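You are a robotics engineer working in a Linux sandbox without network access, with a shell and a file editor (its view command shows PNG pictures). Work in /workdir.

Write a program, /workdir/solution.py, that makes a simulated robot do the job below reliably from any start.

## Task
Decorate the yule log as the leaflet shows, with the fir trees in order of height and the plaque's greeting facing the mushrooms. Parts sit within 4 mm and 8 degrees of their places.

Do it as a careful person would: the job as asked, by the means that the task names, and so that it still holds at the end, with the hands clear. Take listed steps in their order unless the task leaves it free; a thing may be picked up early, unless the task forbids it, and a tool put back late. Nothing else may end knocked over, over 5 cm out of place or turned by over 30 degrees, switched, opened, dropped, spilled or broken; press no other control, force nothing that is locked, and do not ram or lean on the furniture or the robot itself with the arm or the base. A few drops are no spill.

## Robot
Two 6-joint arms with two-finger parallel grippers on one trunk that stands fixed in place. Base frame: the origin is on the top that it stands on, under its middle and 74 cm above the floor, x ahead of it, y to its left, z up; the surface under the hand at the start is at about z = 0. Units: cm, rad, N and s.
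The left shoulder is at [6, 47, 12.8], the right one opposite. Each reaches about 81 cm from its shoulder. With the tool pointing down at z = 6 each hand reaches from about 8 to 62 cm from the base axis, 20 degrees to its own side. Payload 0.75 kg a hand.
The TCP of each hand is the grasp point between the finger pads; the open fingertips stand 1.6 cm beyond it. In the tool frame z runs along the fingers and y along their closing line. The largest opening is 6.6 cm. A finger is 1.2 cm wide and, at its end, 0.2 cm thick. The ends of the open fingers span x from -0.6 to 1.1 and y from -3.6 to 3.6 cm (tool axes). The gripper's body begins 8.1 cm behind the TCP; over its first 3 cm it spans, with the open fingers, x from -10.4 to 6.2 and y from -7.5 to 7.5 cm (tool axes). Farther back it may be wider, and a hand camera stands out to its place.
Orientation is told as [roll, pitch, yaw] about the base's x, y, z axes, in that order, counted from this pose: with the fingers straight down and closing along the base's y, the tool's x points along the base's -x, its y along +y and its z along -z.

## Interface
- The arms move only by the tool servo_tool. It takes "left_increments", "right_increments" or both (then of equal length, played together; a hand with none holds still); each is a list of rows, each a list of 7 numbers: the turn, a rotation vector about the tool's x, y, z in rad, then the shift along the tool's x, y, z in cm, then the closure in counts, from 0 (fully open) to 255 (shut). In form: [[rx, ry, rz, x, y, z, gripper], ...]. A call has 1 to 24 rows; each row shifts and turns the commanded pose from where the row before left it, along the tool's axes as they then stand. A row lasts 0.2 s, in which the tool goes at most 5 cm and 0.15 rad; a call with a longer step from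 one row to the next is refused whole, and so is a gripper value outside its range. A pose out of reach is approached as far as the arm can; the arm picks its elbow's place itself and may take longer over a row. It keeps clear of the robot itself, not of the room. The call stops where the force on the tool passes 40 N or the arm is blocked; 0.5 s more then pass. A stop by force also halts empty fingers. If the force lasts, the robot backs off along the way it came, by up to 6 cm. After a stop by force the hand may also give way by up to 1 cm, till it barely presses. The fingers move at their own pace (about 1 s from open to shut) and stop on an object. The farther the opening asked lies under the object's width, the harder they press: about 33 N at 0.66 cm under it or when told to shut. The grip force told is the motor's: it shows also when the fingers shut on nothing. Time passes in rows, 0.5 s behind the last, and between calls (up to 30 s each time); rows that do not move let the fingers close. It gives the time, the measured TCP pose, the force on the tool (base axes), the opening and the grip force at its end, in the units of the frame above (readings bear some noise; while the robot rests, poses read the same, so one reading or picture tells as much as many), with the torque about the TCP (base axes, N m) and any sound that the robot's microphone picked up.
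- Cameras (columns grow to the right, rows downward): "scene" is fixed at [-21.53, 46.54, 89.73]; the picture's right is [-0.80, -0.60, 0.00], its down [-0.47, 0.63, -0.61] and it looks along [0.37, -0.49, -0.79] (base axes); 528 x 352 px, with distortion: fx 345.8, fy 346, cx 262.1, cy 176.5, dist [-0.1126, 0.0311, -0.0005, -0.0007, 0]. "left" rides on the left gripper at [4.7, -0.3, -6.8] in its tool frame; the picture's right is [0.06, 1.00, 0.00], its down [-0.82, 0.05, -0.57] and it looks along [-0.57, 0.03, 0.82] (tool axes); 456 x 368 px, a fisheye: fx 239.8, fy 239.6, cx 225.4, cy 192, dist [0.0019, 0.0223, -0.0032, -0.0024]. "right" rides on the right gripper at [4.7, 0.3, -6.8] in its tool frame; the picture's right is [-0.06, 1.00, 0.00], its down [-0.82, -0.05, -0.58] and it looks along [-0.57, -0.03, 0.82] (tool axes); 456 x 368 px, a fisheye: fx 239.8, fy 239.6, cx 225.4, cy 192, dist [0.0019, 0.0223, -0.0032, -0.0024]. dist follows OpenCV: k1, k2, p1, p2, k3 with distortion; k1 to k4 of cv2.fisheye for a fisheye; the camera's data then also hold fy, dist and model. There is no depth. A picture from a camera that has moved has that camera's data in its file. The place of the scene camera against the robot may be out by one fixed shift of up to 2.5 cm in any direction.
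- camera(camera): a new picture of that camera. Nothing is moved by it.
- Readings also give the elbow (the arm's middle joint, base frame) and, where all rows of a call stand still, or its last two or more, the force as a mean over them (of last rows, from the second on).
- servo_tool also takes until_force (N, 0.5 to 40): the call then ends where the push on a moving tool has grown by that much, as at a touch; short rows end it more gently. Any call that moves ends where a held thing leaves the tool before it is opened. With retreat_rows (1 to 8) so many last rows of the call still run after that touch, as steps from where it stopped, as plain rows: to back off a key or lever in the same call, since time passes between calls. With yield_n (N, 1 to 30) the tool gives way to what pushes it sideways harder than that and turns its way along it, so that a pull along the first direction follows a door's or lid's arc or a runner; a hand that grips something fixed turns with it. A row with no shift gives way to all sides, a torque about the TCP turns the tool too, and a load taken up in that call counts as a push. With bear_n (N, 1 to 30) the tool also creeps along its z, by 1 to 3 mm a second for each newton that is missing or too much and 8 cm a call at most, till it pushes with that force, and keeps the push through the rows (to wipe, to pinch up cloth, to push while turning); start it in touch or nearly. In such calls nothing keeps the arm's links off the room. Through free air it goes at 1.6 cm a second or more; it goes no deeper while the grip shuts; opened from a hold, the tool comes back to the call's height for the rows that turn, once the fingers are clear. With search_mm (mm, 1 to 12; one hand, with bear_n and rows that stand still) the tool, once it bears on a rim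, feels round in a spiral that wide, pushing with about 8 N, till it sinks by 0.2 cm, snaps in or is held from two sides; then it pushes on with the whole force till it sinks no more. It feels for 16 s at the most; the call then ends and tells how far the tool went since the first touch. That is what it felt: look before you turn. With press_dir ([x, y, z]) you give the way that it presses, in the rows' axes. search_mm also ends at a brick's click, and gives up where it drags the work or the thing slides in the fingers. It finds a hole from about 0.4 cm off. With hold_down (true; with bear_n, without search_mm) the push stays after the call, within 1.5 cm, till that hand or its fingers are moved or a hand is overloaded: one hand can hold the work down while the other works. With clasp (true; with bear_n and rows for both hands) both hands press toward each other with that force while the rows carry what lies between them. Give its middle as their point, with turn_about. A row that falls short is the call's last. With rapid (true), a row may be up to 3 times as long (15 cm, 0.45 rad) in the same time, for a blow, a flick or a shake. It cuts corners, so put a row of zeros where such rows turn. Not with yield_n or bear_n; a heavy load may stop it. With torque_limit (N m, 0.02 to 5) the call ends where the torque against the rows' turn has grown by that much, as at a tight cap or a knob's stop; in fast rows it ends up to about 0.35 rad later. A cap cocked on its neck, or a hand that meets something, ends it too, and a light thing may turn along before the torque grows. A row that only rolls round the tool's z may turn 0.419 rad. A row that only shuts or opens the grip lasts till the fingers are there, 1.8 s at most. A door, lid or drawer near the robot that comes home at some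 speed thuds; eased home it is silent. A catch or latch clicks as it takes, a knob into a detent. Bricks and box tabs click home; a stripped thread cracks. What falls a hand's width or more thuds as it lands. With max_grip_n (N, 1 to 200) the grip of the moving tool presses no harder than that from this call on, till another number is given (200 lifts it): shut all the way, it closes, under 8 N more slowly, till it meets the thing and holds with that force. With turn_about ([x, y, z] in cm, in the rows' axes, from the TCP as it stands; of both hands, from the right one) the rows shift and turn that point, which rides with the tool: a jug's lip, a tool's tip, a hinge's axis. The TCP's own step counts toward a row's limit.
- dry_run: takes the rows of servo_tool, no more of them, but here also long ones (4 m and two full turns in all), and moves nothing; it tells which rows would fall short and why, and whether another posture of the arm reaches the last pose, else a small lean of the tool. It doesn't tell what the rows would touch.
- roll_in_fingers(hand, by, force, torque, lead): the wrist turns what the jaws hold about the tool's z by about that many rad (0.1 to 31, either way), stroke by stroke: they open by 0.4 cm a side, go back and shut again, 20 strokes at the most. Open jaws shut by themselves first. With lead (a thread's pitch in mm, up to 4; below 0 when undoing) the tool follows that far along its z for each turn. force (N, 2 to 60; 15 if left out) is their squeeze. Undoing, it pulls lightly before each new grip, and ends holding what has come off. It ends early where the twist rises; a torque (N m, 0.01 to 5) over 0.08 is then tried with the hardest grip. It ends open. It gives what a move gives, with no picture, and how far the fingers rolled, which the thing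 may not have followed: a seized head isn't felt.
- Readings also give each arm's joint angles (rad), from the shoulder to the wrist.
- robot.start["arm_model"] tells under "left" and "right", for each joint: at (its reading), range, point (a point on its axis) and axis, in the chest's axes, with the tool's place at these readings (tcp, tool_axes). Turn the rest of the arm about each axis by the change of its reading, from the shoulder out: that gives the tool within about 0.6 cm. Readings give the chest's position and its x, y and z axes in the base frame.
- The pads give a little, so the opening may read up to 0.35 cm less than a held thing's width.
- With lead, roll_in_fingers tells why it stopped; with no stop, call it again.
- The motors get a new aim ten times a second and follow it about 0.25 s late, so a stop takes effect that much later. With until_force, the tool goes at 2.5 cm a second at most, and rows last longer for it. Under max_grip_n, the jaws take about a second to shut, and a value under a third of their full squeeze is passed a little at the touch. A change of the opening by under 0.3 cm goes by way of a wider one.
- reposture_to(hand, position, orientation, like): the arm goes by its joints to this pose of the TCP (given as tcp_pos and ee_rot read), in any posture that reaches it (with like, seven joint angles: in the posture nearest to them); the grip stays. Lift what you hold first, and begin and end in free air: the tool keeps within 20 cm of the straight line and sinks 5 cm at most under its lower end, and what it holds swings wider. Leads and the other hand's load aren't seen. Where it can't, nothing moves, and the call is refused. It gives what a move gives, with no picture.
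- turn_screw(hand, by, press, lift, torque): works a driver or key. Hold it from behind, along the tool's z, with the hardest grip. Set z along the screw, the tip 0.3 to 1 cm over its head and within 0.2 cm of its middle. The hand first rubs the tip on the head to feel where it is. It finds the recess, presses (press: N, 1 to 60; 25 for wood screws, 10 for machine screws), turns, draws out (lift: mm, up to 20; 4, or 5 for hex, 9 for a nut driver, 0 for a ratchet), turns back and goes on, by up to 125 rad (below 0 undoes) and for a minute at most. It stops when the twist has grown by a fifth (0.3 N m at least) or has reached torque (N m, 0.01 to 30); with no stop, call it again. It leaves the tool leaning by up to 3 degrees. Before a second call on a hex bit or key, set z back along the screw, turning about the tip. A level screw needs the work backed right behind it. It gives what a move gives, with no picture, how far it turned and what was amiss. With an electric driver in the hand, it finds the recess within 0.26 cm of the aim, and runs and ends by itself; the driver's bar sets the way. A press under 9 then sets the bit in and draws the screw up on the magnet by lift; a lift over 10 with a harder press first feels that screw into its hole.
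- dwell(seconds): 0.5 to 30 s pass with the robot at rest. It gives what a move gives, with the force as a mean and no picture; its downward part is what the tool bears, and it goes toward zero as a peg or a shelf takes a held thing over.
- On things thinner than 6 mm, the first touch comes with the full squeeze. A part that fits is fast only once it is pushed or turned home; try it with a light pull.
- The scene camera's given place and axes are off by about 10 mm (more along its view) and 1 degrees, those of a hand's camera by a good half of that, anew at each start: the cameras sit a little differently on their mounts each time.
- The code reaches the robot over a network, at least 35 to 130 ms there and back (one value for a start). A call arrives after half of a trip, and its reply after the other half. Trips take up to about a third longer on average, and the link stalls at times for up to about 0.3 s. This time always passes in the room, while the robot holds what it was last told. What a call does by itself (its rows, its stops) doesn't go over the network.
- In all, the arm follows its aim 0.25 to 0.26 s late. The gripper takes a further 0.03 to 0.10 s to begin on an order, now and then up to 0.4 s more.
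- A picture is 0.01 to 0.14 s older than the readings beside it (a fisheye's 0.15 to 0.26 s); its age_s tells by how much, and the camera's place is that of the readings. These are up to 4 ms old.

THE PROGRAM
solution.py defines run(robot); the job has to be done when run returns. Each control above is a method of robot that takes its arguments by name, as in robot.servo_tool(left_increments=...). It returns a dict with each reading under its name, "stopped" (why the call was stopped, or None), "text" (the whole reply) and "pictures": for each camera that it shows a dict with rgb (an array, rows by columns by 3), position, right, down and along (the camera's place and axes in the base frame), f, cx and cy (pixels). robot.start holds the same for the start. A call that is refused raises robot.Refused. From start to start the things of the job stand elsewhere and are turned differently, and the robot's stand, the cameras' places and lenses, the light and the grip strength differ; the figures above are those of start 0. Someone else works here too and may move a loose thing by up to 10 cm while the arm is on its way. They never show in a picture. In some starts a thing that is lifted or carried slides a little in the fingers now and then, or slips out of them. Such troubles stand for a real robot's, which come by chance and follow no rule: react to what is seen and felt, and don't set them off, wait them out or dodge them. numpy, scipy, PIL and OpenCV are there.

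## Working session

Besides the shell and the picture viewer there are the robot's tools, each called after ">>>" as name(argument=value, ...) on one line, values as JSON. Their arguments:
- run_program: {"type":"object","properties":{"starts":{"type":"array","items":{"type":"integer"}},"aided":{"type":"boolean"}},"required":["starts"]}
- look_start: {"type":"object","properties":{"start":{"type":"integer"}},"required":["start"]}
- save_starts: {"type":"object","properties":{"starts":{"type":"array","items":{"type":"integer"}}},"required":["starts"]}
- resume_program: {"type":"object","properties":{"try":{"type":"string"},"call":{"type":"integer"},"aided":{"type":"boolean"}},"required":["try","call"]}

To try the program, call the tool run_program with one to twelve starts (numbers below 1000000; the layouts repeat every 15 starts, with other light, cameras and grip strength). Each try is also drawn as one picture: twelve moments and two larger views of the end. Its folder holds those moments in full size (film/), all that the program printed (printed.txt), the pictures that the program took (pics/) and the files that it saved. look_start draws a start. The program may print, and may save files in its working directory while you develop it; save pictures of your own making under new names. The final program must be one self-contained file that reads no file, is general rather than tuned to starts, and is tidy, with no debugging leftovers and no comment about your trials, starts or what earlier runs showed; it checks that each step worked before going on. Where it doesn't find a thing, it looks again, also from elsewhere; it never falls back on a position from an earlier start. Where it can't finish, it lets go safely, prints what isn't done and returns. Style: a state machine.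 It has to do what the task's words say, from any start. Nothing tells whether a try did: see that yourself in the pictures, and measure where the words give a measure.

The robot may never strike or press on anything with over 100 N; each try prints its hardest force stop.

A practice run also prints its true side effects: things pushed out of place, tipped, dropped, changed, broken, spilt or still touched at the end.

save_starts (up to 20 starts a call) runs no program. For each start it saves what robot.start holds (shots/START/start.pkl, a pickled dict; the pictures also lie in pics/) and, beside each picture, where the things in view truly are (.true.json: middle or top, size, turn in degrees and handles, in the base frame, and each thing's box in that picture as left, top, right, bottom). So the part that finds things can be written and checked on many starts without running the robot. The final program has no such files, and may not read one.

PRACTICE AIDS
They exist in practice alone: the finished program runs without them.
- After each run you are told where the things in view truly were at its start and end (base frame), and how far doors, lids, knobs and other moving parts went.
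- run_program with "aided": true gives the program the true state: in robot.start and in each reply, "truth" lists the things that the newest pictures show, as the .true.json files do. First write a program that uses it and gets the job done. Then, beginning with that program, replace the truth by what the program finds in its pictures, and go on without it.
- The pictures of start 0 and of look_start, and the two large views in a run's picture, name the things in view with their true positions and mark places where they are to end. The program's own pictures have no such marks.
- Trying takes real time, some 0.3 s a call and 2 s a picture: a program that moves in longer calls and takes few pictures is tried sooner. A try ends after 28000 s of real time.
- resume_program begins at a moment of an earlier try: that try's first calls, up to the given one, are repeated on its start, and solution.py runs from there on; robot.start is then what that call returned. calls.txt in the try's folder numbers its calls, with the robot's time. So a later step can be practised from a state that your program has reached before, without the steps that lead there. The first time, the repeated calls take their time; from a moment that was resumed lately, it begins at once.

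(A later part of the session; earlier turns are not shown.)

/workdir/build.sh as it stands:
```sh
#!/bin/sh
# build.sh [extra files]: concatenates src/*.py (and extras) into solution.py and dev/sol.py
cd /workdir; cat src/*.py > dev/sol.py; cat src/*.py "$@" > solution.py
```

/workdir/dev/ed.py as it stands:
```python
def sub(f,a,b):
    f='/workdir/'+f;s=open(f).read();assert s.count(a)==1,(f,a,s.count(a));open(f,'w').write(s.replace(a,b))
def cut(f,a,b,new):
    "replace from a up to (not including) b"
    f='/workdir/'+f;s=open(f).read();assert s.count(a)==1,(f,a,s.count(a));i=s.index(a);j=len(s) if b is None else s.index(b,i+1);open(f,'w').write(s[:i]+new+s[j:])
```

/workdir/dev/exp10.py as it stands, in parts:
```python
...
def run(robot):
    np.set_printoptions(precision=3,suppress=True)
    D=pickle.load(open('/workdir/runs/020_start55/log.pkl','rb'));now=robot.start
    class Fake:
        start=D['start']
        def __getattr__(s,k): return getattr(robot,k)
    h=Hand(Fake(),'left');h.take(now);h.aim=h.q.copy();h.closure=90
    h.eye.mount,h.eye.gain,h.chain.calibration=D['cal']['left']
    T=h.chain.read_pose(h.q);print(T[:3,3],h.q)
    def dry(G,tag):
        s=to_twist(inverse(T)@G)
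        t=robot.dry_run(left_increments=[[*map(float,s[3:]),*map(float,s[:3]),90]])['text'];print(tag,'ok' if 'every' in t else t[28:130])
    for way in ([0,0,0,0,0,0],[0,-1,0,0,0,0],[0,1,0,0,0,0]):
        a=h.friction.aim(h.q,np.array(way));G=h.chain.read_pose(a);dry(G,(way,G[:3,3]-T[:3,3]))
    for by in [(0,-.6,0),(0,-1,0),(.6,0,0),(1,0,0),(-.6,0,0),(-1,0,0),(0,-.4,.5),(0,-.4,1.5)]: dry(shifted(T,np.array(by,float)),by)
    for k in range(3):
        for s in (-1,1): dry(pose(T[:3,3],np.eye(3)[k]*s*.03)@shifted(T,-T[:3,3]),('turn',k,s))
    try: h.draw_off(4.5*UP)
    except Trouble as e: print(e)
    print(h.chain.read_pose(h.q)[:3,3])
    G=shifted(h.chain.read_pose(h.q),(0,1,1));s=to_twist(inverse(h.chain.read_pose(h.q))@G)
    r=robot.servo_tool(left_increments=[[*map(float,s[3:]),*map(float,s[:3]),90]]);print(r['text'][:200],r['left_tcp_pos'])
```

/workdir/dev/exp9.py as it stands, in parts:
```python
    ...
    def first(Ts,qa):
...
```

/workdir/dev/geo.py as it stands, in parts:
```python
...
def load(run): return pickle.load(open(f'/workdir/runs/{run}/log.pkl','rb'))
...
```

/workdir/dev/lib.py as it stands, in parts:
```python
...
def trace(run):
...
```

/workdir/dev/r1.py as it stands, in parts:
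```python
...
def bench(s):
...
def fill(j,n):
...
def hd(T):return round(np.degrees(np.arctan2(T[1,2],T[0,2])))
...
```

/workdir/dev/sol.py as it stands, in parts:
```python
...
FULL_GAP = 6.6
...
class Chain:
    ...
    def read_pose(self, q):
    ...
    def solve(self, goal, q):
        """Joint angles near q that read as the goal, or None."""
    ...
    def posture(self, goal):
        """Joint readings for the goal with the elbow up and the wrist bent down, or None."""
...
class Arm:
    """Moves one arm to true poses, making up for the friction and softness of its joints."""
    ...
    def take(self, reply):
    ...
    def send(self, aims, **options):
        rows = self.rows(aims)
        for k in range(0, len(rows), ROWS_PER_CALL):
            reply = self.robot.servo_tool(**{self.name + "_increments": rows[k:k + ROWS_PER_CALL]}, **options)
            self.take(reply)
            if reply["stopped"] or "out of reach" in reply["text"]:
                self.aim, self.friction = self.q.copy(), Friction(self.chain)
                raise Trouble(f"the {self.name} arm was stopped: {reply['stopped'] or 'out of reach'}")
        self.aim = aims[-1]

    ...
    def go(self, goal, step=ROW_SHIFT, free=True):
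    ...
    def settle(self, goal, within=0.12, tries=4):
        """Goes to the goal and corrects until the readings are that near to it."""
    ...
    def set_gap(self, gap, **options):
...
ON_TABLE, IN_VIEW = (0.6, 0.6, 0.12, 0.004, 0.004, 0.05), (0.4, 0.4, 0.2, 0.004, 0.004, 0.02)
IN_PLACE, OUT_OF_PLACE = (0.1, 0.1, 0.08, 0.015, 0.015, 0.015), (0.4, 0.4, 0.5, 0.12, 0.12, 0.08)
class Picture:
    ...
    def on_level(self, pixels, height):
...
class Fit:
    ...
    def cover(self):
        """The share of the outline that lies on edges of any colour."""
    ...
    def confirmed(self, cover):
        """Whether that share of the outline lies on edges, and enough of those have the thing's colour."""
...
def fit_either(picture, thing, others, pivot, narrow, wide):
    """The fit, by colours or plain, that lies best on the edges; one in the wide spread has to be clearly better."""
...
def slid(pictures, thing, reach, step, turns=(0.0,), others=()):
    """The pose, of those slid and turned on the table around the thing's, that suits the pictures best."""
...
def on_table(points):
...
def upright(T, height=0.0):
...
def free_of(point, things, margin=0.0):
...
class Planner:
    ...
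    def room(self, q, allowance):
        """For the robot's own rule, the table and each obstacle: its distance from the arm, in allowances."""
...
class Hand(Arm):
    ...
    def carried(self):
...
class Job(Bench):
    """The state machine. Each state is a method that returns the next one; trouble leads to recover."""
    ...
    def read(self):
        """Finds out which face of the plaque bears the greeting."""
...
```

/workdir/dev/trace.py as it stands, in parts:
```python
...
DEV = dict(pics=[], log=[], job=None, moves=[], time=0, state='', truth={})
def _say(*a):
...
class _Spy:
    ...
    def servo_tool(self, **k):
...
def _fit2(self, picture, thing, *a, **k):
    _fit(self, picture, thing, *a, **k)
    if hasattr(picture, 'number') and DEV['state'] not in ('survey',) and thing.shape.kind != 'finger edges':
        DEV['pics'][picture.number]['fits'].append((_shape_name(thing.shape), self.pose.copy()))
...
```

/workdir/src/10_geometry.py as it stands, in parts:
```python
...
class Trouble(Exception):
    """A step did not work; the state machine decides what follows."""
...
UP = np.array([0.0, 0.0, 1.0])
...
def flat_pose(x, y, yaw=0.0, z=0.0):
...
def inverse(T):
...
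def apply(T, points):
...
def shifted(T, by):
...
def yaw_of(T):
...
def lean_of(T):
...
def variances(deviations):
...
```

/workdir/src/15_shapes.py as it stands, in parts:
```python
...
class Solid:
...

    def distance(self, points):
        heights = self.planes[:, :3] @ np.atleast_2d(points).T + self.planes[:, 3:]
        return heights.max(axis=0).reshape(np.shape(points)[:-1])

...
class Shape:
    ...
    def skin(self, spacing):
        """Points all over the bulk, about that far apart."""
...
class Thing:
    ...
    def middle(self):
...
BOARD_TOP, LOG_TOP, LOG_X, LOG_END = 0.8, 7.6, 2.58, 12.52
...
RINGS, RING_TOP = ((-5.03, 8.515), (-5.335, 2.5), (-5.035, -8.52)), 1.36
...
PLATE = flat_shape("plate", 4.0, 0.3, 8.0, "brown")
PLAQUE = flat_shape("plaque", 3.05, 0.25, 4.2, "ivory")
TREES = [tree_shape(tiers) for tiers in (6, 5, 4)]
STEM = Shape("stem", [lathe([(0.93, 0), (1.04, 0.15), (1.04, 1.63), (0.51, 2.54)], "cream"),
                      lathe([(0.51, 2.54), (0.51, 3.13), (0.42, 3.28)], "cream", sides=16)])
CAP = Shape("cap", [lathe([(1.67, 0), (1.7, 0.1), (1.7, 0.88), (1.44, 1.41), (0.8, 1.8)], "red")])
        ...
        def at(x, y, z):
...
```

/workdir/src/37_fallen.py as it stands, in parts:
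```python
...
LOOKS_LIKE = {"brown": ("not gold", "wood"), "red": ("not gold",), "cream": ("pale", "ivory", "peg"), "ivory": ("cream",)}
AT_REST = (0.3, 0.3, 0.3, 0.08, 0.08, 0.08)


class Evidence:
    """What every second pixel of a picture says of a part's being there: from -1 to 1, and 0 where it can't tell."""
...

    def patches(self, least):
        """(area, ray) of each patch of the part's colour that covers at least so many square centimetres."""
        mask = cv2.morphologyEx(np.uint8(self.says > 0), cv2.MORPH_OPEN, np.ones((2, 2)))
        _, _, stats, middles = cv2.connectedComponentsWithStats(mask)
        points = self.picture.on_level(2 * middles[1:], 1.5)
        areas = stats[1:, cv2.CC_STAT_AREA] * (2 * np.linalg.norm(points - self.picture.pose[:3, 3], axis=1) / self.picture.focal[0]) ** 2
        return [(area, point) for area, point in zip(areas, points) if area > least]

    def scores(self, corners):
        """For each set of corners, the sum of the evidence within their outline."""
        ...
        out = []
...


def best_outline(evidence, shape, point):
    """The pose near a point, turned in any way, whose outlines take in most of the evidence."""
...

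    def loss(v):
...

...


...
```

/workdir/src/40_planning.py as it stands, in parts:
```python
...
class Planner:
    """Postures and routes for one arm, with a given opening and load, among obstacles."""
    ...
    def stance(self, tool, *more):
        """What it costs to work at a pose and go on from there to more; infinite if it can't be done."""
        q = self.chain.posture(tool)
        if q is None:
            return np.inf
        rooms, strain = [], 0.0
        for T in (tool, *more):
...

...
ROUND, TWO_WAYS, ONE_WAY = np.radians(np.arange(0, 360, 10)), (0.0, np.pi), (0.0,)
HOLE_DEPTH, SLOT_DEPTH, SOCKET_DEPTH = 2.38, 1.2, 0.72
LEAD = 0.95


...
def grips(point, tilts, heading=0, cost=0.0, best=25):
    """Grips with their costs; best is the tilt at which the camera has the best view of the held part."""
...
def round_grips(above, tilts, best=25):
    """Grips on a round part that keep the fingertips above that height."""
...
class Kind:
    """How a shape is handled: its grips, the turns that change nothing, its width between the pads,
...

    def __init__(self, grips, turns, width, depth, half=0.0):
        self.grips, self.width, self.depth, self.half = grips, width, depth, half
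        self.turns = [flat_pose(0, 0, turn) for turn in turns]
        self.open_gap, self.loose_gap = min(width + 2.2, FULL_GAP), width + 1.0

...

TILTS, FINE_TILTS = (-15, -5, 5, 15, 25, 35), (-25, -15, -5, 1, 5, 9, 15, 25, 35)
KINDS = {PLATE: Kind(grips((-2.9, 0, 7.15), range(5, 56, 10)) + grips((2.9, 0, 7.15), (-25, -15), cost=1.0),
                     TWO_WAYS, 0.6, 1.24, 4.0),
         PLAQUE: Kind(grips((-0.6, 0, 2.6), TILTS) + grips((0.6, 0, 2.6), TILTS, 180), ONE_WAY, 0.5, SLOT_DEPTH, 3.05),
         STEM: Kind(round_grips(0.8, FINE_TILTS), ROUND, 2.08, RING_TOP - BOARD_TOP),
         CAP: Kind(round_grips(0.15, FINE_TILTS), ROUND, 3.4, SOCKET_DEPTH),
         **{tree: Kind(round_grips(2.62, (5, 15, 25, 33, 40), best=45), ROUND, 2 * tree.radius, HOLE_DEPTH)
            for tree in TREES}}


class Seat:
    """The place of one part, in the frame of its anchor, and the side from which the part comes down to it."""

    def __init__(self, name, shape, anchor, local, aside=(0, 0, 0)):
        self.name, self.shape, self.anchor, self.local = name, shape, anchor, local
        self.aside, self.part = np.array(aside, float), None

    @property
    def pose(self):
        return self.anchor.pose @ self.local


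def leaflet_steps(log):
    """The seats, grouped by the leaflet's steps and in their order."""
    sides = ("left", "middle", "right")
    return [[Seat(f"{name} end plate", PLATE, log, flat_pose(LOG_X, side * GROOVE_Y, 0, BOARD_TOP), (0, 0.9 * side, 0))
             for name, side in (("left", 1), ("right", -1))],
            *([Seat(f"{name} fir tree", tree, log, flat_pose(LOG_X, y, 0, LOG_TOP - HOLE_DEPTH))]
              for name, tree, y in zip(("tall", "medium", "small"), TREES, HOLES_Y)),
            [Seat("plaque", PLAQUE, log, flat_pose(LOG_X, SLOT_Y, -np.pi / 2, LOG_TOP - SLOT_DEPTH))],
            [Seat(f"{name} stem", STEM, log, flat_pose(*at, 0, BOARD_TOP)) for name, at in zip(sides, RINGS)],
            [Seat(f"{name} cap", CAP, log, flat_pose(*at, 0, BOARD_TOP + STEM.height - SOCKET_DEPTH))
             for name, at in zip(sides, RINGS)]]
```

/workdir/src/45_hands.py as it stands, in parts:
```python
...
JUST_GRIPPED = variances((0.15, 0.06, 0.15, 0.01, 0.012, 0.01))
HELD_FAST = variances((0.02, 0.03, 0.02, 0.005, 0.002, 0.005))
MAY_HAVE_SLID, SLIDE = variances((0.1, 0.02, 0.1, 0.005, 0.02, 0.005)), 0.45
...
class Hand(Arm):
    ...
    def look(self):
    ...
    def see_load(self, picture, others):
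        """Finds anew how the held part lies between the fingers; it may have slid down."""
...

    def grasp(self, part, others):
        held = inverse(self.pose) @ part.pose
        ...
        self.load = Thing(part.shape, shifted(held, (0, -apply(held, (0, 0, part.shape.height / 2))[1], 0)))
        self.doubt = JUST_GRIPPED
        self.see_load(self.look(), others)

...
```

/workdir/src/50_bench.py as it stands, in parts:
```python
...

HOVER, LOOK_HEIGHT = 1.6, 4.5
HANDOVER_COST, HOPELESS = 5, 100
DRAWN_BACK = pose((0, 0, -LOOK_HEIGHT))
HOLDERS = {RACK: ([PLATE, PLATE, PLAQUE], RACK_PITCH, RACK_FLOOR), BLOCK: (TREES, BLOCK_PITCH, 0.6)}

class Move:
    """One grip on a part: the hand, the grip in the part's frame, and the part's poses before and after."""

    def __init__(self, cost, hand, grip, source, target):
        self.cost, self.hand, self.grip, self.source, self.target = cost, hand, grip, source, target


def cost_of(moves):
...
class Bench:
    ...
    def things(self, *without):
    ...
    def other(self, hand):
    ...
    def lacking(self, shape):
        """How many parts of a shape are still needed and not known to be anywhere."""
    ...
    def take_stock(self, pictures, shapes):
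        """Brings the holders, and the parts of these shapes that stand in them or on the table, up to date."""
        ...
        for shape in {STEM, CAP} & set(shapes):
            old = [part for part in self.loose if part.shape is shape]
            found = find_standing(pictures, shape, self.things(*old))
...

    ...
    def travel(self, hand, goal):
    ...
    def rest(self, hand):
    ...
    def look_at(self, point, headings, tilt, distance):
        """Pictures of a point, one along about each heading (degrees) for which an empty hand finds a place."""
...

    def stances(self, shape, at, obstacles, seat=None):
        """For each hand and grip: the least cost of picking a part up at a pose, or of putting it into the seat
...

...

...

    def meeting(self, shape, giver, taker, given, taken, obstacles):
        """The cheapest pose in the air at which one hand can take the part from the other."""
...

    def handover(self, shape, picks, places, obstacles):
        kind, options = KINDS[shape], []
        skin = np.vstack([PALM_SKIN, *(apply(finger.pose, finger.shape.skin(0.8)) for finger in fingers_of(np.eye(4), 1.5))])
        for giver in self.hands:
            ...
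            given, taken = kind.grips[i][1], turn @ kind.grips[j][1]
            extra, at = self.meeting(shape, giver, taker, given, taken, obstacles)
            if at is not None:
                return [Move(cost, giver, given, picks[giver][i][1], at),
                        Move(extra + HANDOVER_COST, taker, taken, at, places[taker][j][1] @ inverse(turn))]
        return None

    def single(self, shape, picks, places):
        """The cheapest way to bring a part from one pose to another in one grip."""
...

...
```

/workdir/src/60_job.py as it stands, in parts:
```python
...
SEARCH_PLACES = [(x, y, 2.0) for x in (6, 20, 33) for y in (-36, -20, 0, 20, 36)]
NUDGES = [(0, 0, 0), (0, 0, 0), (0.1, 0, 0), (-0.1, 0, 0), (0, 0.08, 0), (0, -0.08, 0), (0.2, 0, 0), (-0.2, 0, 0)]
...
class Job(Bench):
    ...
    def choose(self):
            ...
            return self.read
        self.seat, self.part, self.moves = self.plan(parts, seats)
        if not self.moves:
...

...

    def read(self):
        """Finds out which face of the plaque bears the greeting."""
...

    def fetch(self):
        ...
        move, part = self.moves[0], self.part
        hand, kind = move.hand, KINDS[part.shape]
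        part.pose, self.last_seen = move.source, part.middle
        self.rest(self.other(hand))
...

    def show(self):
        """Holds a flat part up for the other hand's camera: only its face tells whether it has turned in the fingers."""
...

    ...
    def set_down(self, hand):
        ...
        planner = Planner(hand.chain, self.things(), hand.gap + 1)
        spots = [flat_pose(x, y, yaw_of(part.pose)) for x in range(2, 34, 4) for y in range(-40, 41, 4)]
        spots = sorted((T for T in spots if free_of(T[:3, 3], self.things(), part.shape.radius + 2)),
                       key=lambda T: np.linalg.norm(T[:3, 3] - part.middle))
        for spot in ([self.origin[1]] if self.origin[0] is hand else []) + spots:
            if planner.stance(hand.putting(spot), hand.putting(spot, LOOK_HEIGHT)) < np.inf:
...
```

```bash
cd /workdir; cp -r src dev/src_before_ctx9; cd dev; cat > e1.py <<'E'
from ed import *
# ---- geometry / shapes
sub('src/15_shapes.py','''    def distance(self, points):
        local = apply(inverse(self.pose), points)''','''    @property
    def stands(self):
        return lean_of(self.pose) < 0.01

    def distance(self, points):
        local = apply(inverse(self.pose), points)''')
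# ---- planning
cut('src/40_planning.py','TILTS, FINE_TILTS =','class Seat:','''TILTS, FINE_TILTS = (-15, -5, 5, 15, 25, 35), (-25, -15, -5, 1, 5, 9, 15, 25, 35)
KINDS = {PLATE: Kind(grips((-2.9, 0, 7.15), range(5, 56, 10)) + grips((2.9, 0, 7.15), (-25, -15), cost=1.0),
                     TWO_WAYS, 0.6, 1.24, 4.0),
         PLAQUE: Kind(grips((-0.6, 0, 2.6), TILTS) + grips((0.6, 0, 2.6), TILTS, 180), ONE_WAY, 0.5, SLOT_DEPTH, 3.05),
         STEM: Kind(round_grips(0.8, FINE_TILTS), ROUND, 2.08, RING_TOP - BOARD_TOP),
         CAP: Kind(round_grips(0.15, FINE_TILTS), ROUND, 3.4, SOCKET_DEPTH),
         **{tree: Kind(round_grips(2.62, (5, 15, 25, 33, 40), best=45), ROUND, 2 * tree.radius, HOLE_DEPTH)
            for tree in TREES}}
# A round part that lies is taken at a slant, so that the hand can tilt it upright.
LYING = {STEM: Kind(grips((0, 0, 1.2), (-46, -53, -60, -90, 55, 62), cost=-1.0, best=0), ROUND, 2.08, RING_TOP - BOARD_TOP),
         **{tree: Kind(grips((0, 0, 3.3), (-52, -56, -60, -80, -100, 66, 70, 90), cost=-2.0, best=0), ROUND,
                       2 * tree.radius, HOLE_DEPTH) for tree in TREES}}
SQUARE = [pose((0, 0, 4), (0, k * np.pi / 2, 0)) @ flat_pose(0, 0, turn, -4) for k in range(4) for turn in TWO_WAYS]
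LYING_LEAN, SELF_RIGHTING = {STEM: np.pi / 2, **{tree: 1.91 for tree in TREES}}, 0.3
DRAWN_BACK = pose((0, 0, -LOOK_HEIGHT))


def kind_of(part):
    return LYING[part.shape] if lean_of(part.pose) > 0.6 and part.shape in LYING else KINDS[part.shape]


def resting(shape, lean):
    """The pose of a round shape that touches the table with its axis leaning by that much."""
    turned = pose(turn=(0, lean, 0))
    lowest = min(apply(turned, solid.corners)[:, 2].min() for solid in shape.solids)
    return shifted(turned, (-np.sin(lean) * shape.height / 2, 0, -lowest))


def alike(part):
    """The poses that all describe the part as it rests, as far as a grip may start from them."""
    if part.shape is PLATE and not part.stands:
        return [T for T in part.pose @ SQUARE if abs(T[2, 0]) < 0.35 and T[2, 2] > -0.1]
    return [T for T in part.pose @ KINDS[part.shape].turns if abs(T[2, 1]) < 0.15]


def raised(plate):
    """A leaning plate's pose after it has been tipped up about its lower edge far enough to be gripped."""
    lean = np.arctan2(abs(plate[2, 1]), plate[2, 2])
    return plate @ pose(turn=(np.sign(plate[2, 1]) * (np.clip(lean - 0.44, 0, 0.78) - lean), 0, 0))


def way_to(part, at, grip):
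    """The tool's poses on its way to a part: for two looks, with the fingers around it, and for closing them.

    The lower finger hooks under a leaning plate's upper edge and tips it up.
    """
    around = closing = at @ grip
    if part.stands:
        return [shifted(closing, LOOK_HEIGHT * UP), shifted(closing, 1.5 * UP), around, closing]
    if part.shape is PLATE:
        edge, closing = (0, -0.3 * np.sign(at[2, 1]), PLATE.height), raised(at) @ grip
        aside = 0.8 * np.sign(at[2, 1]) * raised(at)[:3, 1]
        around = shifted(closing, apply(at, edge) - apply(raised(at), edge) + aside)
    return [around @ DRAWN_BACK, around @ pose((0, 0, -2.2)), around, closing]


''')
sub('src/40_planning.py','LEAD = 0.95\n','LEAD, HOVER, LOOK_HEIGHT = 0.95, 1.6, 4.5\n')
sub('src/50_bench.py','''HOVER, LOOK_HEIGHT = 1.6, 4.5
HANDOVER_COST, HOPELESS = 5, 100
DRAWN_BACK = pose((0, 0, -LOOK_HEIGHT))
''','''HANDOVER_COST, PARKING_COST, HOPELESS = 5, 5, 100
TABLE = Thing(None)
''')
sub('src/50_bench.py','''    """One grip on a part: the hand, the grip in the part's frame, and the part's poses before and after."""

    def __init__(self, cost, hand, grip, source, target):
        self.cost, self.hand, self.grip, self.source, self.target = cost, hand, grip, source, target
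''','''    """One grip on a part: the hand, the grip in the part's frame, the part's poses before and after, and its seat."""

    def __init__(self, cost, hand, grip, source, target, seat=None):
        self.cost, self.hand, self.grip, self.source, self.target, self.seat = cost, hand, grip, source, target, seat
''')
cut('src/50_bench.py','    def stances(','    def meeting(','''    def stances(self, kind, poses, way, gap, obstacles):
        """For each hand and grip: the least cost of going the tool's way at one of a part's poses, and that pose."""
        planners = {hand: Planner(hand.chain, obstacles, gap) for hand in self.hands}

        def cost(hand, at, grip):
            tried = sum(who is hand and np.abs(inverse(tool) @ at @ grip - np.eye(4)).max(axis=0) @ (1, 1, 1, 0.1) < 0.8
                        for who, tool in self.shunned)
            return planners[hand].stance(*way(at, grip)) + 3 * tried

        return {hand: [min(((cost(hand, at, grip), at) for at in poses), key=lambda pair: pair[0], default=(np.inf, None))
                       for _, grip in kind.grips] for hand in self.hands}

    def picks(self, part, obstacles):
        def way(at, grip):
            above, _, around, closing = way_to(part, at, grip)
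            return [closing, above] + ([] if part.stands else [around, shifted(closing, 2.5 * UP)])

        kind = kind_of(part)
        return self.stances(kind, alike(part), way, kind.open_gap, obstacles)

    def places(self, kind, seat, obstacles, onward=0.0):
        """As stances, for putting a part into a seat; each entry also names the seat."""
        def way(at, grip):
            entering = at @ kind.entering(grip) @ grip
            return [at @ grip, shifted(at @ grip, LOOK_HEIGHT * UP)] + [
                shifted(entering, by) for by in ((kind.depth - 0.6) * UP, seat.aside + (kind.depth + HOVER) * UP) if kind.half]

        poses = alike(Thing(seat.shape, seat.pose))
        if seat.anchor is TABLE and kind is LYING.get(seat.shape) and lean_of(seat.pose) < 0.01:
            poses = [T @ resting(seat.shape, lean) for T in poses[::2] for lean in (-SELF_RIGHTING, 0, SELF_RIGHTING)]
        return {hand: [(cost + onward, at, seat) for cost, at in options]
                for hand, options in self.stances(kind, poses, way, kind.loose_gap, obstacles).items()}

''')
sub('src/50_bench.py','''    def handover(self, shape, picks, places, obstacles):
        kind, options = KINDS[shape], []
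''','''    def handover(self, part, picks, places):
        """The two moves that bring a part to its seat by way of both hands, or None."""
        kind, options = kind_of(part), []
''')
sub('src/50_bench.py','''            extra, at = self.meeting(shape, giver, taker, given, taken, obstacles)
            if at is not None:
                return [Move(cost, giver, given, picks[giver][i][1], at),
                        Move(extra + HANDOVER_COST, taker, taken, at, places[taker][j][1] @ inverse(turn))]''',
'''            extra, at = self.meeting(part.shape, giver, taker, given, taken, self.things(part))
            if at is not None:
                _, target, seat = places[taker][j]
                return [Move(cost, giver, given, picks[giver][i][1], at),
                        Move(extra + HANDOVER_COST, taker, taken, at, target @ inverse(turn), seat)]''')
cut('src/50_bench.py','    def single(',None,'''    def single(self, kind, picks, places):
        """The cheapest way to bring a part from one pose to another in one grip."""
        return min((Move(cost + pick[0] + place[0], hand, grip, pick[1], *place[1:]) for hand in self.hands
                    for (cost, grip), pick, place in zip(kind.grips, picks[hand], places[hand])),
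                   key=lambda move: move.cost)

    def free_spots(self, part, margin):
        """Points on the table with that much room around them, the nearest to the part first."""
        points = [np.array([x, y, 0.0]) for x in range(2, 34, 4) for y in range(-40, 41, 4)]
        return sorted((point for point in points if free_of(point, self.things(part), margin)),
                      key=lambda point: np.linalg.norm(point - part.middle))

    def spots(self, part):
        """Where a part can be put down between two grips: the places where it stands, and those where it lies."""
        shape, table = part.shape, self.free_spots(part, 4.0)[:36:3]
        standing = [Seat(shape.kind, shape, TABLE, pose(point)) for point in table if shape in (STEM, CAP)]
        for holder in self.holders:
            contents, pitch, floor = HOLDERS[holder.shape]
            for k, turn in itertools.product((-1, 0, 1), TWO_WAYS if shape in contents else ()):
                spot = Seat(shape.kind, shape, holder, flat_pose(0, k * pitch, turn, floor))
                if all(other.distance(spot.pose[:3, 3]) > 1.5 for other in self.loose if other is not part):
                    standing.append(spot)
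        if kind_of(part) is KINDS[shape]:
            return [standing]
        return [standing, [Seat(shape.kind, shape, TABLE, pose(point, yaw * UP) @ resting(shape, LYING_LEAN[shape]))
                           for point in table for yaw in ROUND[::4]]]

    def parking(self, part, picks, seat):
        """A move to a place from which the part can be gripped better, or None."""
        kind, obstacles = kind_of(part), self.things(part)
        places = {either: self.places(either, seat, obstacles) for either in {kind, KINDS[part.shape]}}
        for spots in self.spots(part):
            before = dict(places)
            for spot in spots:
                parked = Thing(part.shape, spot.pose)
                onward = self.single(kind_of(parked), self.picks(parked, obstacles), before[kind_of(parked)]).cost
                if onward < np.inf:
                    there = self.places(kind, spot, obstacles, onward + PARKING_COST)
                    places[kind] = {hand: [min(pair, key=lambda place: place[0]) for pair in zip(there[hand], places[kind][hand])]
                                    for hand in self.hands}
            move = self.single(kind, picks, places[kind])
            if move.cost < np.inf:
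                return [move]
        return None

    def plan(self, parts, seats):
        """The part to take next, of some that rest alike, and the moves that bring it to one of the seats or nearer."""
        kind = kind_of(parts[0])
        picks = {part: self.picks(part, self.things(part)) for part in parts}
        places = {seat: self.places(kind, seat, self.things(*parts)) for seat in seats}
        ways = {}
        for part, seat in itertools.product(parts, seats):
            move = self.single(kind, picks[part], places[seat])
            passed = self.handover(part, picks[part], places[seat]) if move.cost > HANDOVER_COST else None
            ways[part, seat] = min(passed, [move], key=cost_of)
        count = min(len(parts), len(seats))
        pairs = min((list(zip(some, chosen)) for some in itertools.permutations(parts, count)
                     for chosen in itertools.combinations(seats, count)),
                    key=lambda pairs: sum(cost_of(ways[pair]) for pair in pairs))
        part, seat = max(pairs, key=lambda pair: cost_of(ways[pair]) if ways[pair] else -1)
        return part, ways[part, seat] or self.parking(part, picks[part], seat)
''')
sub('src/50_bench.py','old = [part for part in self.loose if part.shape is shape]','old = [part for part in self.loose if part.shape is shape and part.stands]')
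E
python e1.py; cd ..; ./build.sh; cd dev; cat > r2.py <<'E'
# offline planning for fallen parts at random places
from r1 import *
def tl(T):return round(np.degrees(np.arccos(-T[2,2])))
rng=np.random.default_rng(int(sys.argv[1]))
for it in range(int(sys.argv[2])):
    s=int(rng.integers(0,12));j=bench(s);n=int(rng.choice(eval(sys.argv[3])));fill(j,n);seat=j.seats[n];shape=seat.shape
    part=next(p for p in j.loose if p.shape is shape);a=part.pose[:3,3].copy();j.loose.remove(part)
    while True:
        p=a+(seat.pose[:3,3]-a)*rng.random()+rng.normal(0,5,3);p[2]=0
        part.pose=pose(p,rng.uniform(0,7)*UP)@resting(shape,LYING_LEAN[shape])
        if shape is STEM and abs(apply(inverse(j.log.pose),p)[:2]+(4.5,0))[0]<2.5 and abs(apply(inverse(j.log.pose),p)[1])<15: part.pose[2,3]+=.85
        pts=apply(part.pose,shape.skin(.8))
        if on_table(p) and all(t.distance(pts).min()>0.02 for t in j.things()):break
    j.loose.append(part);out=f'{s} {seat.name[:8]} at {part.middle.round(0)} top {hd(part.pose)}:';t0=time.time()
    for k in range(3):
        _,m=j.plan([part],[x for x in j.seats if x.shape is shape and not x.part])
        if not m: out+=' NO PLAN';break
        m=m[-1];out+=f' | {m.hand.name[0]} c{m.cost:.1f} t{tl(m.grip)} {tl(m.source@m.grip)}->{tl(m.target@m.grip)} {m.seat.name} {m.seat.pose[:2,3].round(0)} lean{np.degrees(lean_of(m.target)):.0f}'
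        if m.seat in j.seats:break
        part.pose=m.seat.pose
    print(out,f'{time.time()-t0:.0f}s',flush=True)
E
(timeout 560 python r2.py 1 12 "[2,3,4]" > /tmp/a.txt 2>&1 &) ; timeout 560 python r2.py 2 10 "[6,7,8]"; cat /tmp/a.txt
```

```text
10 left ste at [ 5. 12.  1.] top -68: | l c17.9 t90 0->0 stem [26. 34.] lean90 | l c7.1 t46 44->29 stem [30. 40.] lean17 | l c0.4 t15 15->15 right stem [ 11. -11.] lean0 45s
11 left ste at [ 4. 28.  1.] top 60: NO PLAN 19s
8 middle s at [11. 10.  2.] top -86: NO PLAN 24s
4 middle s at [ 9. 23.  1.] top -49: | l c8.3 t53 37->36 stem [ 2. 24.] lean17 | l c0.4 t15 15->15 right stem [ 11. -11.] lean0 23s
11 left ste at [ 5. 33.  1.] top -102: | l c8.7 t62 28->45 stem [30. 36.] lean17 | l c0.4 t15 15->15 right stem [ 11. -11.] lean0 20s
5 middle s at [4. 5. 1.] top 136: NO PLAN 21s
9 middle s at [ 5. 24.  1.] top -177: | l c18.3 t90 0->0 stem [ 4. 24.] lean90 | l c7.6 t46 44->29 stem [18. 28.] lean17 | l c0.4 t15 15->15 right stem [ 11. -11.] lean0 60s
3 right st at [ 3. 12.  1.] top -118: | l c17.4 t90 0->0 stem [ 4. 23.] lean90 | l c6.6 t46 44->29 stem [ 6. 24.] lean17 | l c0.7 t5 5->5 right stem [11. -6.] lean0 50s
1 left ste at [22. 27.  1.] top -164: | l c7.1 t46 44->29 stem [ 6. 24.] lean17 | l c0.4 t15 15->15 right stem [ 11. -11.] lean0 26s
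7 middle s at [4. 9. 1.] top -137: | l c18.5 t90 0->0 stem [31. 37.] lean90 | l c7.6 t46 44->29 stem [ 2. 28.] lean17 | l c0.4 t15 15->15 right stem [ 11. -11.] lean0 47s
5 medium f at [ 20. -20.   2.] top -155: | r c2.1 t52 57->52 medium fir tree [19.  2.] lean0 1s
11 small fi at [ 16. -21.   1.] top 30: NO PLAN 14s
10 small fi at [ 30. -27.   1.] top 93: NO PLAN 12s
1 small fi at [  9. -20.   1.] top -135: | r c10.3 t80 29->29 tree [  5. -21.] lean109 | r c1.3 t56 53->56 small fir tree [19. -3.] lean0 14s
1 medium f at [ 39. -41.   2.] top 14: NO PLAN 11s
0 medium f at [ 21. -23.   2.] top -24: | r c13.5 t90 19->19 tree [ 16. -35.] lean109 | r c1.4 t56 53->56 medium fir tree [19.  2.] lean0 11s
6 tall fir at [ 15. -24.   2.] top 114: NO PLAN 8s
4 small fi at [ 24. -22.   1.] top 111: NO PLAN 12s
11 small fi at [ 10. -20.   1.] top -61: | r c3.6 t60 49->60 small fir tree [19. -3.] lean0 1s
7 medium f at [ 10. -25.   2.] top 144: | r c2.2 t60 49->60 medium fir tree [19.  2.] lean0 1s
5 medium f at [ 10. -25.   2.] top -51: | r c10.0 t80 29->29 tree [  9. -25.] lean109 | r c1.1 t56 53->56 medium fir tree [19.  2.] lean0 12s
1 tall fir at [ 18. -27.   2.] top 54: NO PLAN 9s
```

```bash
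cd /workdir/dev; python - <<'E'
s=open('r2.py').read()
s=s.replace("    for k in range(3):\n","""    if len(sys.argv)>4:
        ob=j.things(part);P=j.picks(part,ob);ok=[(h.name[0],tl(g[1])) for h in j.hands for g,(c,_) in zip(kind_of(part).grips,P[h]) if c<np.inf]
        why=[]
        if not ok:
            h=j.hands[int(p[1]<0)];pl=Planner(h.chain,ob,kind_of(part).open_gap)
            for _,g in kind_of(part).grips:
                best=(-9,'')
                for at in alike(part):
                    if (at@g)[2,2]>-.3: continue
                    q=h.chain.posture(at@g)
                    if q is None: best=max(best,(-8,'reach'));continue
                    r=pl.room(q,pl.allowance);best=max(best,(r.min(),(['zone','table']+[o.shape.kind for o in ob])[r.argmin()]))
                why.append(f'{tl(g)}:{best[1]}{best[0]:.1f}')
        print(out,len(ok),*why);continue
    for k in range(3):\n""")
open('r2.py','w').write(s)
E
python r2.py 1 24 "[2,3,4]" w; python r2.py 2 24 "[6,7,8]" w
```

```text
5 medium f at [ 20. -20.   2.] top -155: 3
11 small fi at [ 16. -21.   1.] top 30: 0 52:block-2.8 56:block-2.8 60:block-2.8 80:block-1.6 100:block-0.7 66:block-2.3 70:block-2.1 90:block-1.6
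10 small fi at [ 30. -27.   1.] top 93: 0 52:leaflet-0.1 56:leaflet-0.1 60:leaflet-0.1 80:leaflet-0.1 100:leaflet0.3 66:leaflet-0.1 70:leaflet-0.1 90:leaflet-0.1
1 small fi at [  9. -20.   1.] top -135: 2
1 medium f at [ 39. -41.   2.] top 14: 0 52:reach-8.0 56:reach-8.0 60:reach-8.0 80:reach-8.0 100:reach-8.0 66:wall-2.4 70:wall-2.4 90:wall-1.9
0 medium f at [ 21. -23.   2.] top -24: 2
6 tall fir at [ 15. -24.   2.] top 114: 0 52:block-0.7 56:block-0.7 60:block-0.7 80:block-0.9 100:block-1.1 66:block-0.8 70:block-0.8 90:block-0.7
4 small fi at [ 24. -22.   1.] top 111: 0 52:log-1.6 56:log-1.6 60:log-1.8 80:log-1.0 100:plate-0.2 66:log-2.1 70:log-2.0 90:log-0.5
11 small fi at [ 10. -20.   1.] top -61: 5
7 medium f at [ 10. -25.   2.] top 144: 6
5 medium f at [ 10. -25.   2.] top -51: 3
1 tall fir at [ 18. -27.   2.] top 54: 0 52:reach-8.0 56:reach-8.0 60:reach-8.0 80:reach-8.0 100:reach-8.0 66:block-0.9 70:block-0.8 90:block0.2
1 small fi at [ 14. -29.   1.] top 12: 3
0 small fi at [ 15. -26.   1.] top -147: 2
4 tall fir at [ 24. -21.   2.] top 46: 0 52:reach-8.0 56:reach-8.0 60:reach-8.0 80:reach-8.0 100:reach-8.0 66:log-0.5 70:log-0.6 90:plate-0.3
5 medium f at [ 21. -24.   2.] top -19: 2
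8 medium f at [ 19. -22.   2.] top -93: 0 52:block-3.4 56:block-3.4 60:block-3.5 80:block-3.6 100:block-3.7 66:block-4.0 70:block-3.8 90:block-3.6
11 tall fir at [ 33. -36.   2.] top -67: 1
6 tall fir at [ 17. -19.   2.] top -90: 3
8 tall fir at [ 36. -28.   2.] top 165: 2
7 medium f at [ 26. -26.   2.] top 129: 0 52:block-1.2 56:block-1.2 60:block-1.1 80:block0.1 100:leaflet-0.2 66:log-1.7 70:log-1.6 90:log-0.2
10 tall fir at [ 25. -24.   2.] top -100: 0 52:block-2.0 56:block-1.7 60:block-1.5 80:tree-0.9 100:block-1.1 66:block-1.9 70:block-1.9 90:block-1.9
1 medium f at [ 18. -30.   2.] top -85: 1
11 medium f at [ 12. -21.   2.] top -116: 2
10 left ste at [ 5. 12.  1.] top -68: 1
11 left ste at [ 4. 28.  1.] top 60: 0 46:zone-1.8 53:zone-1.3 60:zone-0.8 90:stem-0.1 55:zone-3.9 62:zone-3.9
8 middle s at [11. 10.  2.] top -86: 0 46:reach-8.0 53:reach-8.0 60:reach-8.0 90:reach-8.0 55:log-1.3 62:log-1.1
4 middle s at [ 9. 23.  1.] top -49: 4
11 left ste at [ 5. 33.  1.] top -102: 1
5 middle s at [4. 5. 1.] top 136: 0 46:mast-4.2 53:mast-4.3 60:mast-4.3 90:mast-4.2 55:mast-4.2 62:mast-4.2
9 middle s at [ 5. 24.  1.] top -177: 1
3 right st at [ 3. 12.  1.] top -118: 1
1 left ste at [22. 27.  1.] top -164: 6
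7 middle s at [4. 9. 1.] top -137: 2
1 left ste at [13. 29.  1.] top 119: 1
5 left ste at [11. 16.  1.] top 128: 5
2 left ste at [ 1. 15.  1.] top 59: 5
11 left ste at [ 2. 13.  1.] top 5: 4
5 right st at [17. 18.  1.] top 26: 0 46:rack-1.0 53:rack-0.9 60:rack-0.9 90:rack-0.1 55:rack-0.9 62:rack-0.8
10 left ste at [ 4. 22.  1.] top -42: 0 46:stem-0.5 53:stem-0.4 60:stem-0.4 90:stem-0.3 55:log-0.6 62:stem-0.5
3 left ste at [ 4. 27.  1.] top -141: 5
7 right st at [7. 1. 1.] top 42: 0 46:log-1.4 53:log-0.7 60:zone-0.1 90:mast-1.7 55:log-1.6 62:log-1.3
7 left ste at [6. 4. 1.] top -173: 0 46:zone-2.4 53:zone-2.5 60:zone-2.5 90:zone-1.2 55:zone-2.4 62:zone-2.3
6 right st at [ 6. 12.  1.] top -103: 0 46:reach-8.0 53:reach-8.0 60:log0.1 90:log-0.5 55:zone-2.3 62:zone-2.2
7 middle s at [12. 12.  2.] top 157: 5
4 middle s at [10. 24.  1.] top 22: 6
0 left ste at [ 4. 14.  1.] top -27: 4
5 right st at [ 3. 25.  1.] top 108: 3
```

```bash
cd /workdir/dev; cat > e2.py <<'E'
from ed import *
sub('src/40_planning.py','''    def __init__(self, grips, turns, width, depth, half=0.0):''','''    def __init__(self, grips, turns, width, depth, half=0.0, spare=2.2):''')
sub('src/40_planning.py','min(width + 2.2, FULL_GAP)','min(width + spare, FULL_GAP)')
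cut('src/40_planning.py','LYING = {STEM','SQUARE =','''LYING = {STEM: Kind([*grips((0, 0, 1.2), (-46, -53, -60, 55, 62), cost=-1.0, best=0),
                     *grips((0.25, 0, 1.2), (-70, -90, -110), best=0), *grips((-0.25, 0, 1.2), (80, 100), best=0)],
                    ROUND, 2.08, RING_TOP - BOARD_TOP, spare=1.1),
         **{tree: Kind(grips((0, 0, 3.3), (-52, -56, -60, -80, -100, -120, -135, 66, 70, 90, 110, 130), cost=-2.0, best=0),
                       ROUND, 2 * tree.radius, HOLE_DEPTH, spare=1.1) for tree in TREES}}
''')
sub('src/40_planning.py','''    return [T for T in part.pose @ KINDS[part.shape].turns if abs(T[2, 1]) < 0.15]''','''    return [T for T in part.pose @ KINDS[part.shape].turns if abs(T[2, 1]) < 0.45]''')
sub('src/50_bench.py','''            return planners[hand].stance(*way(at, grip)) + 3 * tried''','''            slope = 0 if kind.half else at[2, 1]
            return planners[hand].stance(*way(at, grip)) + 3 * tried + 20 * slope ** 2''')
sub('src/40_planning.py','''        q = self.chain.posture(tool)
        if q is None:
            return np.inf
''','''        q = self.chain.posture(tool) if tool[2, 2] < -0.25 else None
        if q is None:
            return np.inf
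''')
# ---- finding
cut('src/37_fallen.py','    def patches(','    def scores(','''    def patches(self, least):
        """(area, place) of each patch of the part's colour that covers at least so many square centimetres."""
        mask = cv2.morphologyEx(np.uint8(self.says > 0), cv2.MORPH_OPEN, np.ones((2, 2)))
        _, _, stats, middles = cv2.connectedComponentsWithStats(mask)
        points = self.picture.on_level(2 * middles[1:], 1.5)
        sides = 2 * np.linalg.norm(points - self.picture.pose[:3, 3], axis=1) / self.picture.focal[0]
        return [(area, point) for area, point in zip(stats[1:, cv2.CC_STAT_AREA] * sides ** 2, points) if area > least]

''')
cut('src/37_fallen.py','def best_outline(',None,'''def stray_patches(pictures, shape, others):
    """Where the pictures show a part's colour that no known thing accounts for, the largest patch first."""
    patches = [patch for picture in pictures for patch in Evidence(picture, shape, others).patches(0.4 * shape.radius ** 2)]
    return [point for _, point in sorted(patches, key=lambda patch: -patch[0])]


def best_outline(pictures, shape, point, others, seed=0):
    """The pose near a point, turned in any way, whose outlines take in most of the part's colour."""
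    evidence = [Evidence(picture, shape, others) for picture in pictures]
    corners = np.vstack([solid.corners for solid in shape.solids if solid.colour == shape.colour])
    corners = corners[ConvexHull(corners).vertices]
    corners = corners[::1 + len(corners) // 70]
    middle = (corners.min(axis=0) + corners.max(axis=0)) / 2

    def loss(v):
        turns = Rotation.from_euler("ZXY", v[3:].T).as_matrix()
        points = np.einsum("kij,nj->kni", turns, corners - middle) + v[:3].T[:, None]
        return 1e5 * np.maximum(-points[..., 2].min(axis=1), 0) - sum(view.scores(points) for view in evidence)

    reach = 1.0 + shape.extent
    bounds = [*(point[:2, None] + (-reach, reach)), (0.2, 9), (-np.pi, np.pi), (-np.pi / 2, np.pi / 2), (-np.pi, np.pi)]
    best = differential_evolution(loss, bounds, popsize=14, maxiter=70, tol=1e-3, seed=seed, polish=False,
                                  vectorized=True, updating="deferred").x
    return pose(best[:3], Rotation.from_euler("ZXY", best[3:]).as_rotvec()) @ pose(-middle)


def plainly(shape, T):
    """Of the poses that look the same, the one with the part's top up and, if it is round, its y axis level."""
    if shape is PLATE:
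        T = max(T @ SQUARE, key=lambda turned: turned[2, 2])
    elif shape is not PLAQUE:
        T = T @ flat_pose(0, 0, np.arctan2(T[2, 1], T[2, 0]))
    return upright(T, T[2, 3]) if lean_of(T) < 0.14 else T


def find_fallen(pictures, shape, point, others):
    """The part that rests near a point in whatever way, if most of the pictures bear it out; else None."""
    best = (0.0, None)
    for seed in range(3):
        part = Thing(shape, best_outline(pictures, shape, point, others, seed))
        pivot, doubt = pose(part.middle), variances(AT_REST)
        for picture in pictures:
            fit = fit_either(picture, part, others, pivot, doubt, doubt)
            if fit.confirmed(0.6):
                part.pose, doubt = fit.pose, fit.doubt + variances(IN_PLACE)
        fits = [fit_either(picture, part, others, pivot, IN_PLACE, IN_PLACE) for picture in pictures]
        if 2 * sum(fit.confirmed(0.7) for fit in fits) > len(fits):
            best = max(best, (sum(fit.cover() * fit.expected for fit in fits), part), key=lambda option: option[0])
    return best[1] and Thing(shape, plainly(shape, best[1].pose))
''')
sub('src/40_planning.py','''SQUARE = [pose((0, 0, 4), (0, k * np.pi / 2, 0)) @ flat_pose(0, 0, turn, -4) for k in range(4) for turn in TWO_WAYS]
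''','')
sub('src/37_fallen.py','''AT_REST = (0.3, 0.3, 0.3, 0.08, 0.08, 0.08)
''','''AT_REST, LYING_IN_VIEW = (0.3, 0.3, 0.3, 0.08, 0.08, 0.08), (0.4, 0.4, 0.2, 0.04, 0.04, 0.06)
SQUARE = [pose((0, 0, 4), (0, k * np.pi / 2, 0)) @ flat_pose(0, 0, turn, -4) for k in range(4) for turn in (0, np.pi)]
''')
# ---- hands
sub('src/45_hands.py','''    def grasp(self, part, others):''','''    def grasp(self, part, others, doubt=JUST_GRIPPED):''')
sub('src/45_hands.py','''        self.doubt = JUST_GRIPPED
        self.see_load(''','''        self.doubt = doubt
        self.see_load(''')
sub('src/45_hands.py','''HELD_FAST =''','''PICKED_UP = variances((0.25, 0.06, 0.25, 0.02, 0.06, 0.02))
HELD_FAST =''')
# ---- job
cut('src/60_job.py','''        self.seat, self.part, self.moves = self.plan(parts, seats)''','    def read(','''        groups = [[part] for part in parts if not part.stands] + [[part for part in parts if part.stands]]
        for group in filter(None, groups):
            self.part, self.moves = self.plan(group, seats)
            if self.moves:
                self.seat = self.moves[-1].seat
                return self.fetch
        self.loose.remove(self.part)
        self.last_seen = self.part.middle
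        raise Trouble(f"no grip brings the {self.seat.name} to its place")

    def search(self):
        """Looks for a missing part: first where it was last seen, then ever farther from there."""
        shape, examined, headings = self.seat.shape, [], np.add((0, 120, 240), 40 * self.troubles)
        places = sorted(SEARCH_PLACES, key=lambda place: np.linalg.norm(place - self.last_seen))
        for place in (self.last_seen, *places):
            pictures = self.look_at(np.r_[place[:2], 2.0], headings, 10, 16)
            known = list(self.loose)
            self.take_stock(pictures, [shape])
            for stem in [part for part in self.loose if part.shape is STEM and part not in known]:
                if lean_of(best_outline(pictures, STEM, stem.middle, self.things(stem))) > 0.6:
                    self.loose.remove(stem)
            for point in stray_patches(pictures, shape, self.things())[:5]:
                if self.lacking(shape) > 0 and all(np.linalg.norm(point - other) > 1.5 + shape.radius for other in examined):
                    examined.append(point)
                    self.loose += filter(None, [find_fallen(self.look_at(point, headings, 20, 9), shape, point, self.things())])
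            if self.lacking(shape) <= 0:
                return self.choose
        self.troubles += 3
        raise Trouble(f"a {shape.kind} is nowhere to be seen")

''')
cut('src/60_job.py','''        hand, kind = move.hand, KINDS[part.shape]
        part.pose, self.last_seen''','    def show(','''        hand, kind, stood = move.hand, kind_of(part), part.stands
        part.pose, self.last_seen = move.source, part.middle
        self.rest(self.other(hand))
        self.travel(hand, way_to(part, part.pose, move.grip)[0])
        hand.set_gap(kind.open_gap)
        self.loose.remove(part)
        for stage in (1, 2):
            picture = hand.look()
            if stage == 1:
                part.pose = slid([picture], part, 1.25, 0.25, others=self.things())[0]
            pivot, spread = (part.pose, IN_VIEW) if stood else (pose(part.middle), LYING_IN_VIEW)
            fit = fit_either(picture, part, self.things(), pivot, spread, spread)
            if not fit.confirmed(0.7):
                raise Trouble(f"the {part.shape.kind} is not where it was")
            part.pose = upright(fit.pose, fit.pose[2, 3]) if stood else fit.pose
            hand.settle(way_to(part, part.pose, move.grip)[stage])
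        if part.shape is PLATE and not stood:
            part.pose = raised(part.pose)
            hand.go(part.pose @ move.grip, step=0.5)
        hand.grasp(part, self.things(), JUST_GRIPPED if stood else PICKED_UP)
        self.origin = hand, part.pose
        hand.go(shifted(hand.pose, (kind.depth + 1.2) * UP), step=0.7)
        self.nudges = list(NUDGES)
        if self.seat.anchor is TABLE:
            return self.lay_down
        if kind.half and (len(self.moves) > 1 or not stood):
            return self.show
        return self.hand_over if len(self.moves) > 1 else self.carry

    def lay_down(self):
        """Puts the part on the table; a stem that is let go nearly upright rights itself."""
        move = self.moves[0]
        tool = move.target @ move.grip
        self.travel(move.hand, shifted(tool, LOOK_HEIGHT * UP))
        move.hand.settle(shifted(tool, 0.6 * UP))
        move.hand.go(shifted(tool, -0.15 * UP), step=0.25, free=False)
        return self.release

''')
sub('src/60_job.py','''        spots = [flat_pose(x, y, yaw_of(part.pose)) for x in range(2, 34, 4) for y in range(-40, 41, 4)]
        spots = sorted((T for T in spots if free_of(T[:3, 3], self.things(), part.shape.radius + 2)),
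                       key=lambda T: np.linalg.norm(T[:3, 3] - part.middle))
''','''        spots = [flat_pose(*point[:2], yaw_of(part.pose)) for point in self.free_spots(part, part.shape.radius + 2)]
''')
E
python e2.py; cd ..; ./build.sh; cd dev;  python r2.py 1 24 "[2,3,4]" w | grep -c ": 0 "; python r2.py 2 24 "[6,7,8]" w | grep -c ": 0 "
```

```text
3
2
```

```bash
cd /workdir/dev; cat > drop.py <<'E'

# dev only: lets parts slip out once during their first travel; the program has to recover
import os
DROP = dict(rng=None, armed=False, done={}, kinds=('tree', 'stem', 'cap'), most=dict(tree=3, stem=3, cap=2, plate=2, plaque=1), rows=13)
_send = Arm.send
def _send2(self, aims, **k):
    if DROP['armed'] and getattr(self, 'load', None) and len(rows := self.rows(aims)) > 9:
        k = int(DROP['rng'].integers(1, min(DROP['rows'], len(rows) - 4))); DROP['armed'] = False
        slack = int(255 * (1 - (KINDS[self.load.shape].width + 0.15) / FULL_GAP))
        rows = rows[:k + 6]
        for r in rows[k:]: r[6] = slack
        rows += [[0, 0, 0, 0, 0, 0, slack]] * 2 + [[0, 0, 0, 0, 0, 0, 255]]
        T = self.chain.read_pose(self.aim)
        r = self.robot.servo_tool(**{self.name + '_increments': rows}); self.take(r)
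        for w in rows: T = T @ pose(w[3:6], w[:3])
        self.aim = self.q.copy() if r['stopped'] else self.chain.solve(T, self.q)
        _say('FALL', self.load.shape.kind, 'row', k, 'at', self.carried().middle, 'gap', self.gap)
        raise Trouble('injected slip')
    return _send(self, aims, **k)
Arm.send = _send2
def _skip_seat(job, seat): seat.part = Thing(seat.shape, flat_pose(0, 0, 0, -50)); seat.local = flat_pose(0, 0, 0, -50)
def fetch(self, old=Job.fetch):
    out = old(self); kind = self.part.shape.kind; n = sum(1 for s in self.seats if s.part)
    if kind in DROP['kinds'] and n not in DROP['done'] and list(DROP['done'].values()).count(kind) < DROP['most'][kind]:
        DROP['done'][n] = kind; DROP['armed'] = True
    return out
Job.fetch = fetch
def choose(self, old=Job.choose):
    DROP['armed'] = False
    if self.troubles > 5:
        seat = next(s for s in self.seats if not s.part and s.shape is self.seat.shape); print('GIVEN UP', seat.name); _say('## GIVEN UP', seat.name)
        _skip_seat(self, seat); self.troubles = 0; self.shunned = []
        if seat.shape is STEM: _skip_seat(self, self.seats[self.seats.index(seat) + 3])
    out = old(self)
    if self.moves: _say('PLAN', self.part.middle, 'lean', round(np.degrees(lean_of(self.part.pose))), [(m.hand.name, round(m.cost, 1), round(np.degrees(np.arccos(-m.grip[2, 2])))) for m in self.moves], self.seat.name, self.seat.pose[:3, 3])
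    return out
Job.choose = choose
def inspect(self): return self.finish
Job.inspect = inspect
def survey(self, old=Job.survey):
    out = old(self)
    DROP['rng'] = np.random.default_rng(int(abs(self.hands[0].robot.start['left_tcp_pos'][0]) * 1000))
    for s in self.seats:
        if s.shape.kind not in DROP['kinds']: _skip_seat(self, s)
    return out
Job.survey = survey
def find_fallen(pictures, shape, point, others, old=find_fallen):
    DEV['quiet'] = True; f = old(pictures, shape, point, others); DEV['quiet'] = False
    tr = {tuple(x['centre']): x for p in pictures for x in DEV['pics'][p.number]['truth'] or [] if shape.kind in x['name'] and 'block' not in x['name']}
    t = min(tr.values(), key=lambda x: np.linalg.norm(np.array(x['centre']) - point), default=None)
    _say('FOUND', [p.number for p in pictures], point, f and (f.middle, round(np.degrees(lean_of(f.pose)))), 'truth', t and (t['centre'], t['tilt']))
    return f
MOST_TROUBLES = 12
E
python - <<'E'
from ed import *
sub('dev/trace.py',"if hasattr(picture, 'number') and","if hasattr(picture, 'number') and not DEV.get('quiet') and")
E
cd ..; ./build.sh dev/trace.py dev/drop.py; python -c "import solution"
```

```text
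(no output)
```

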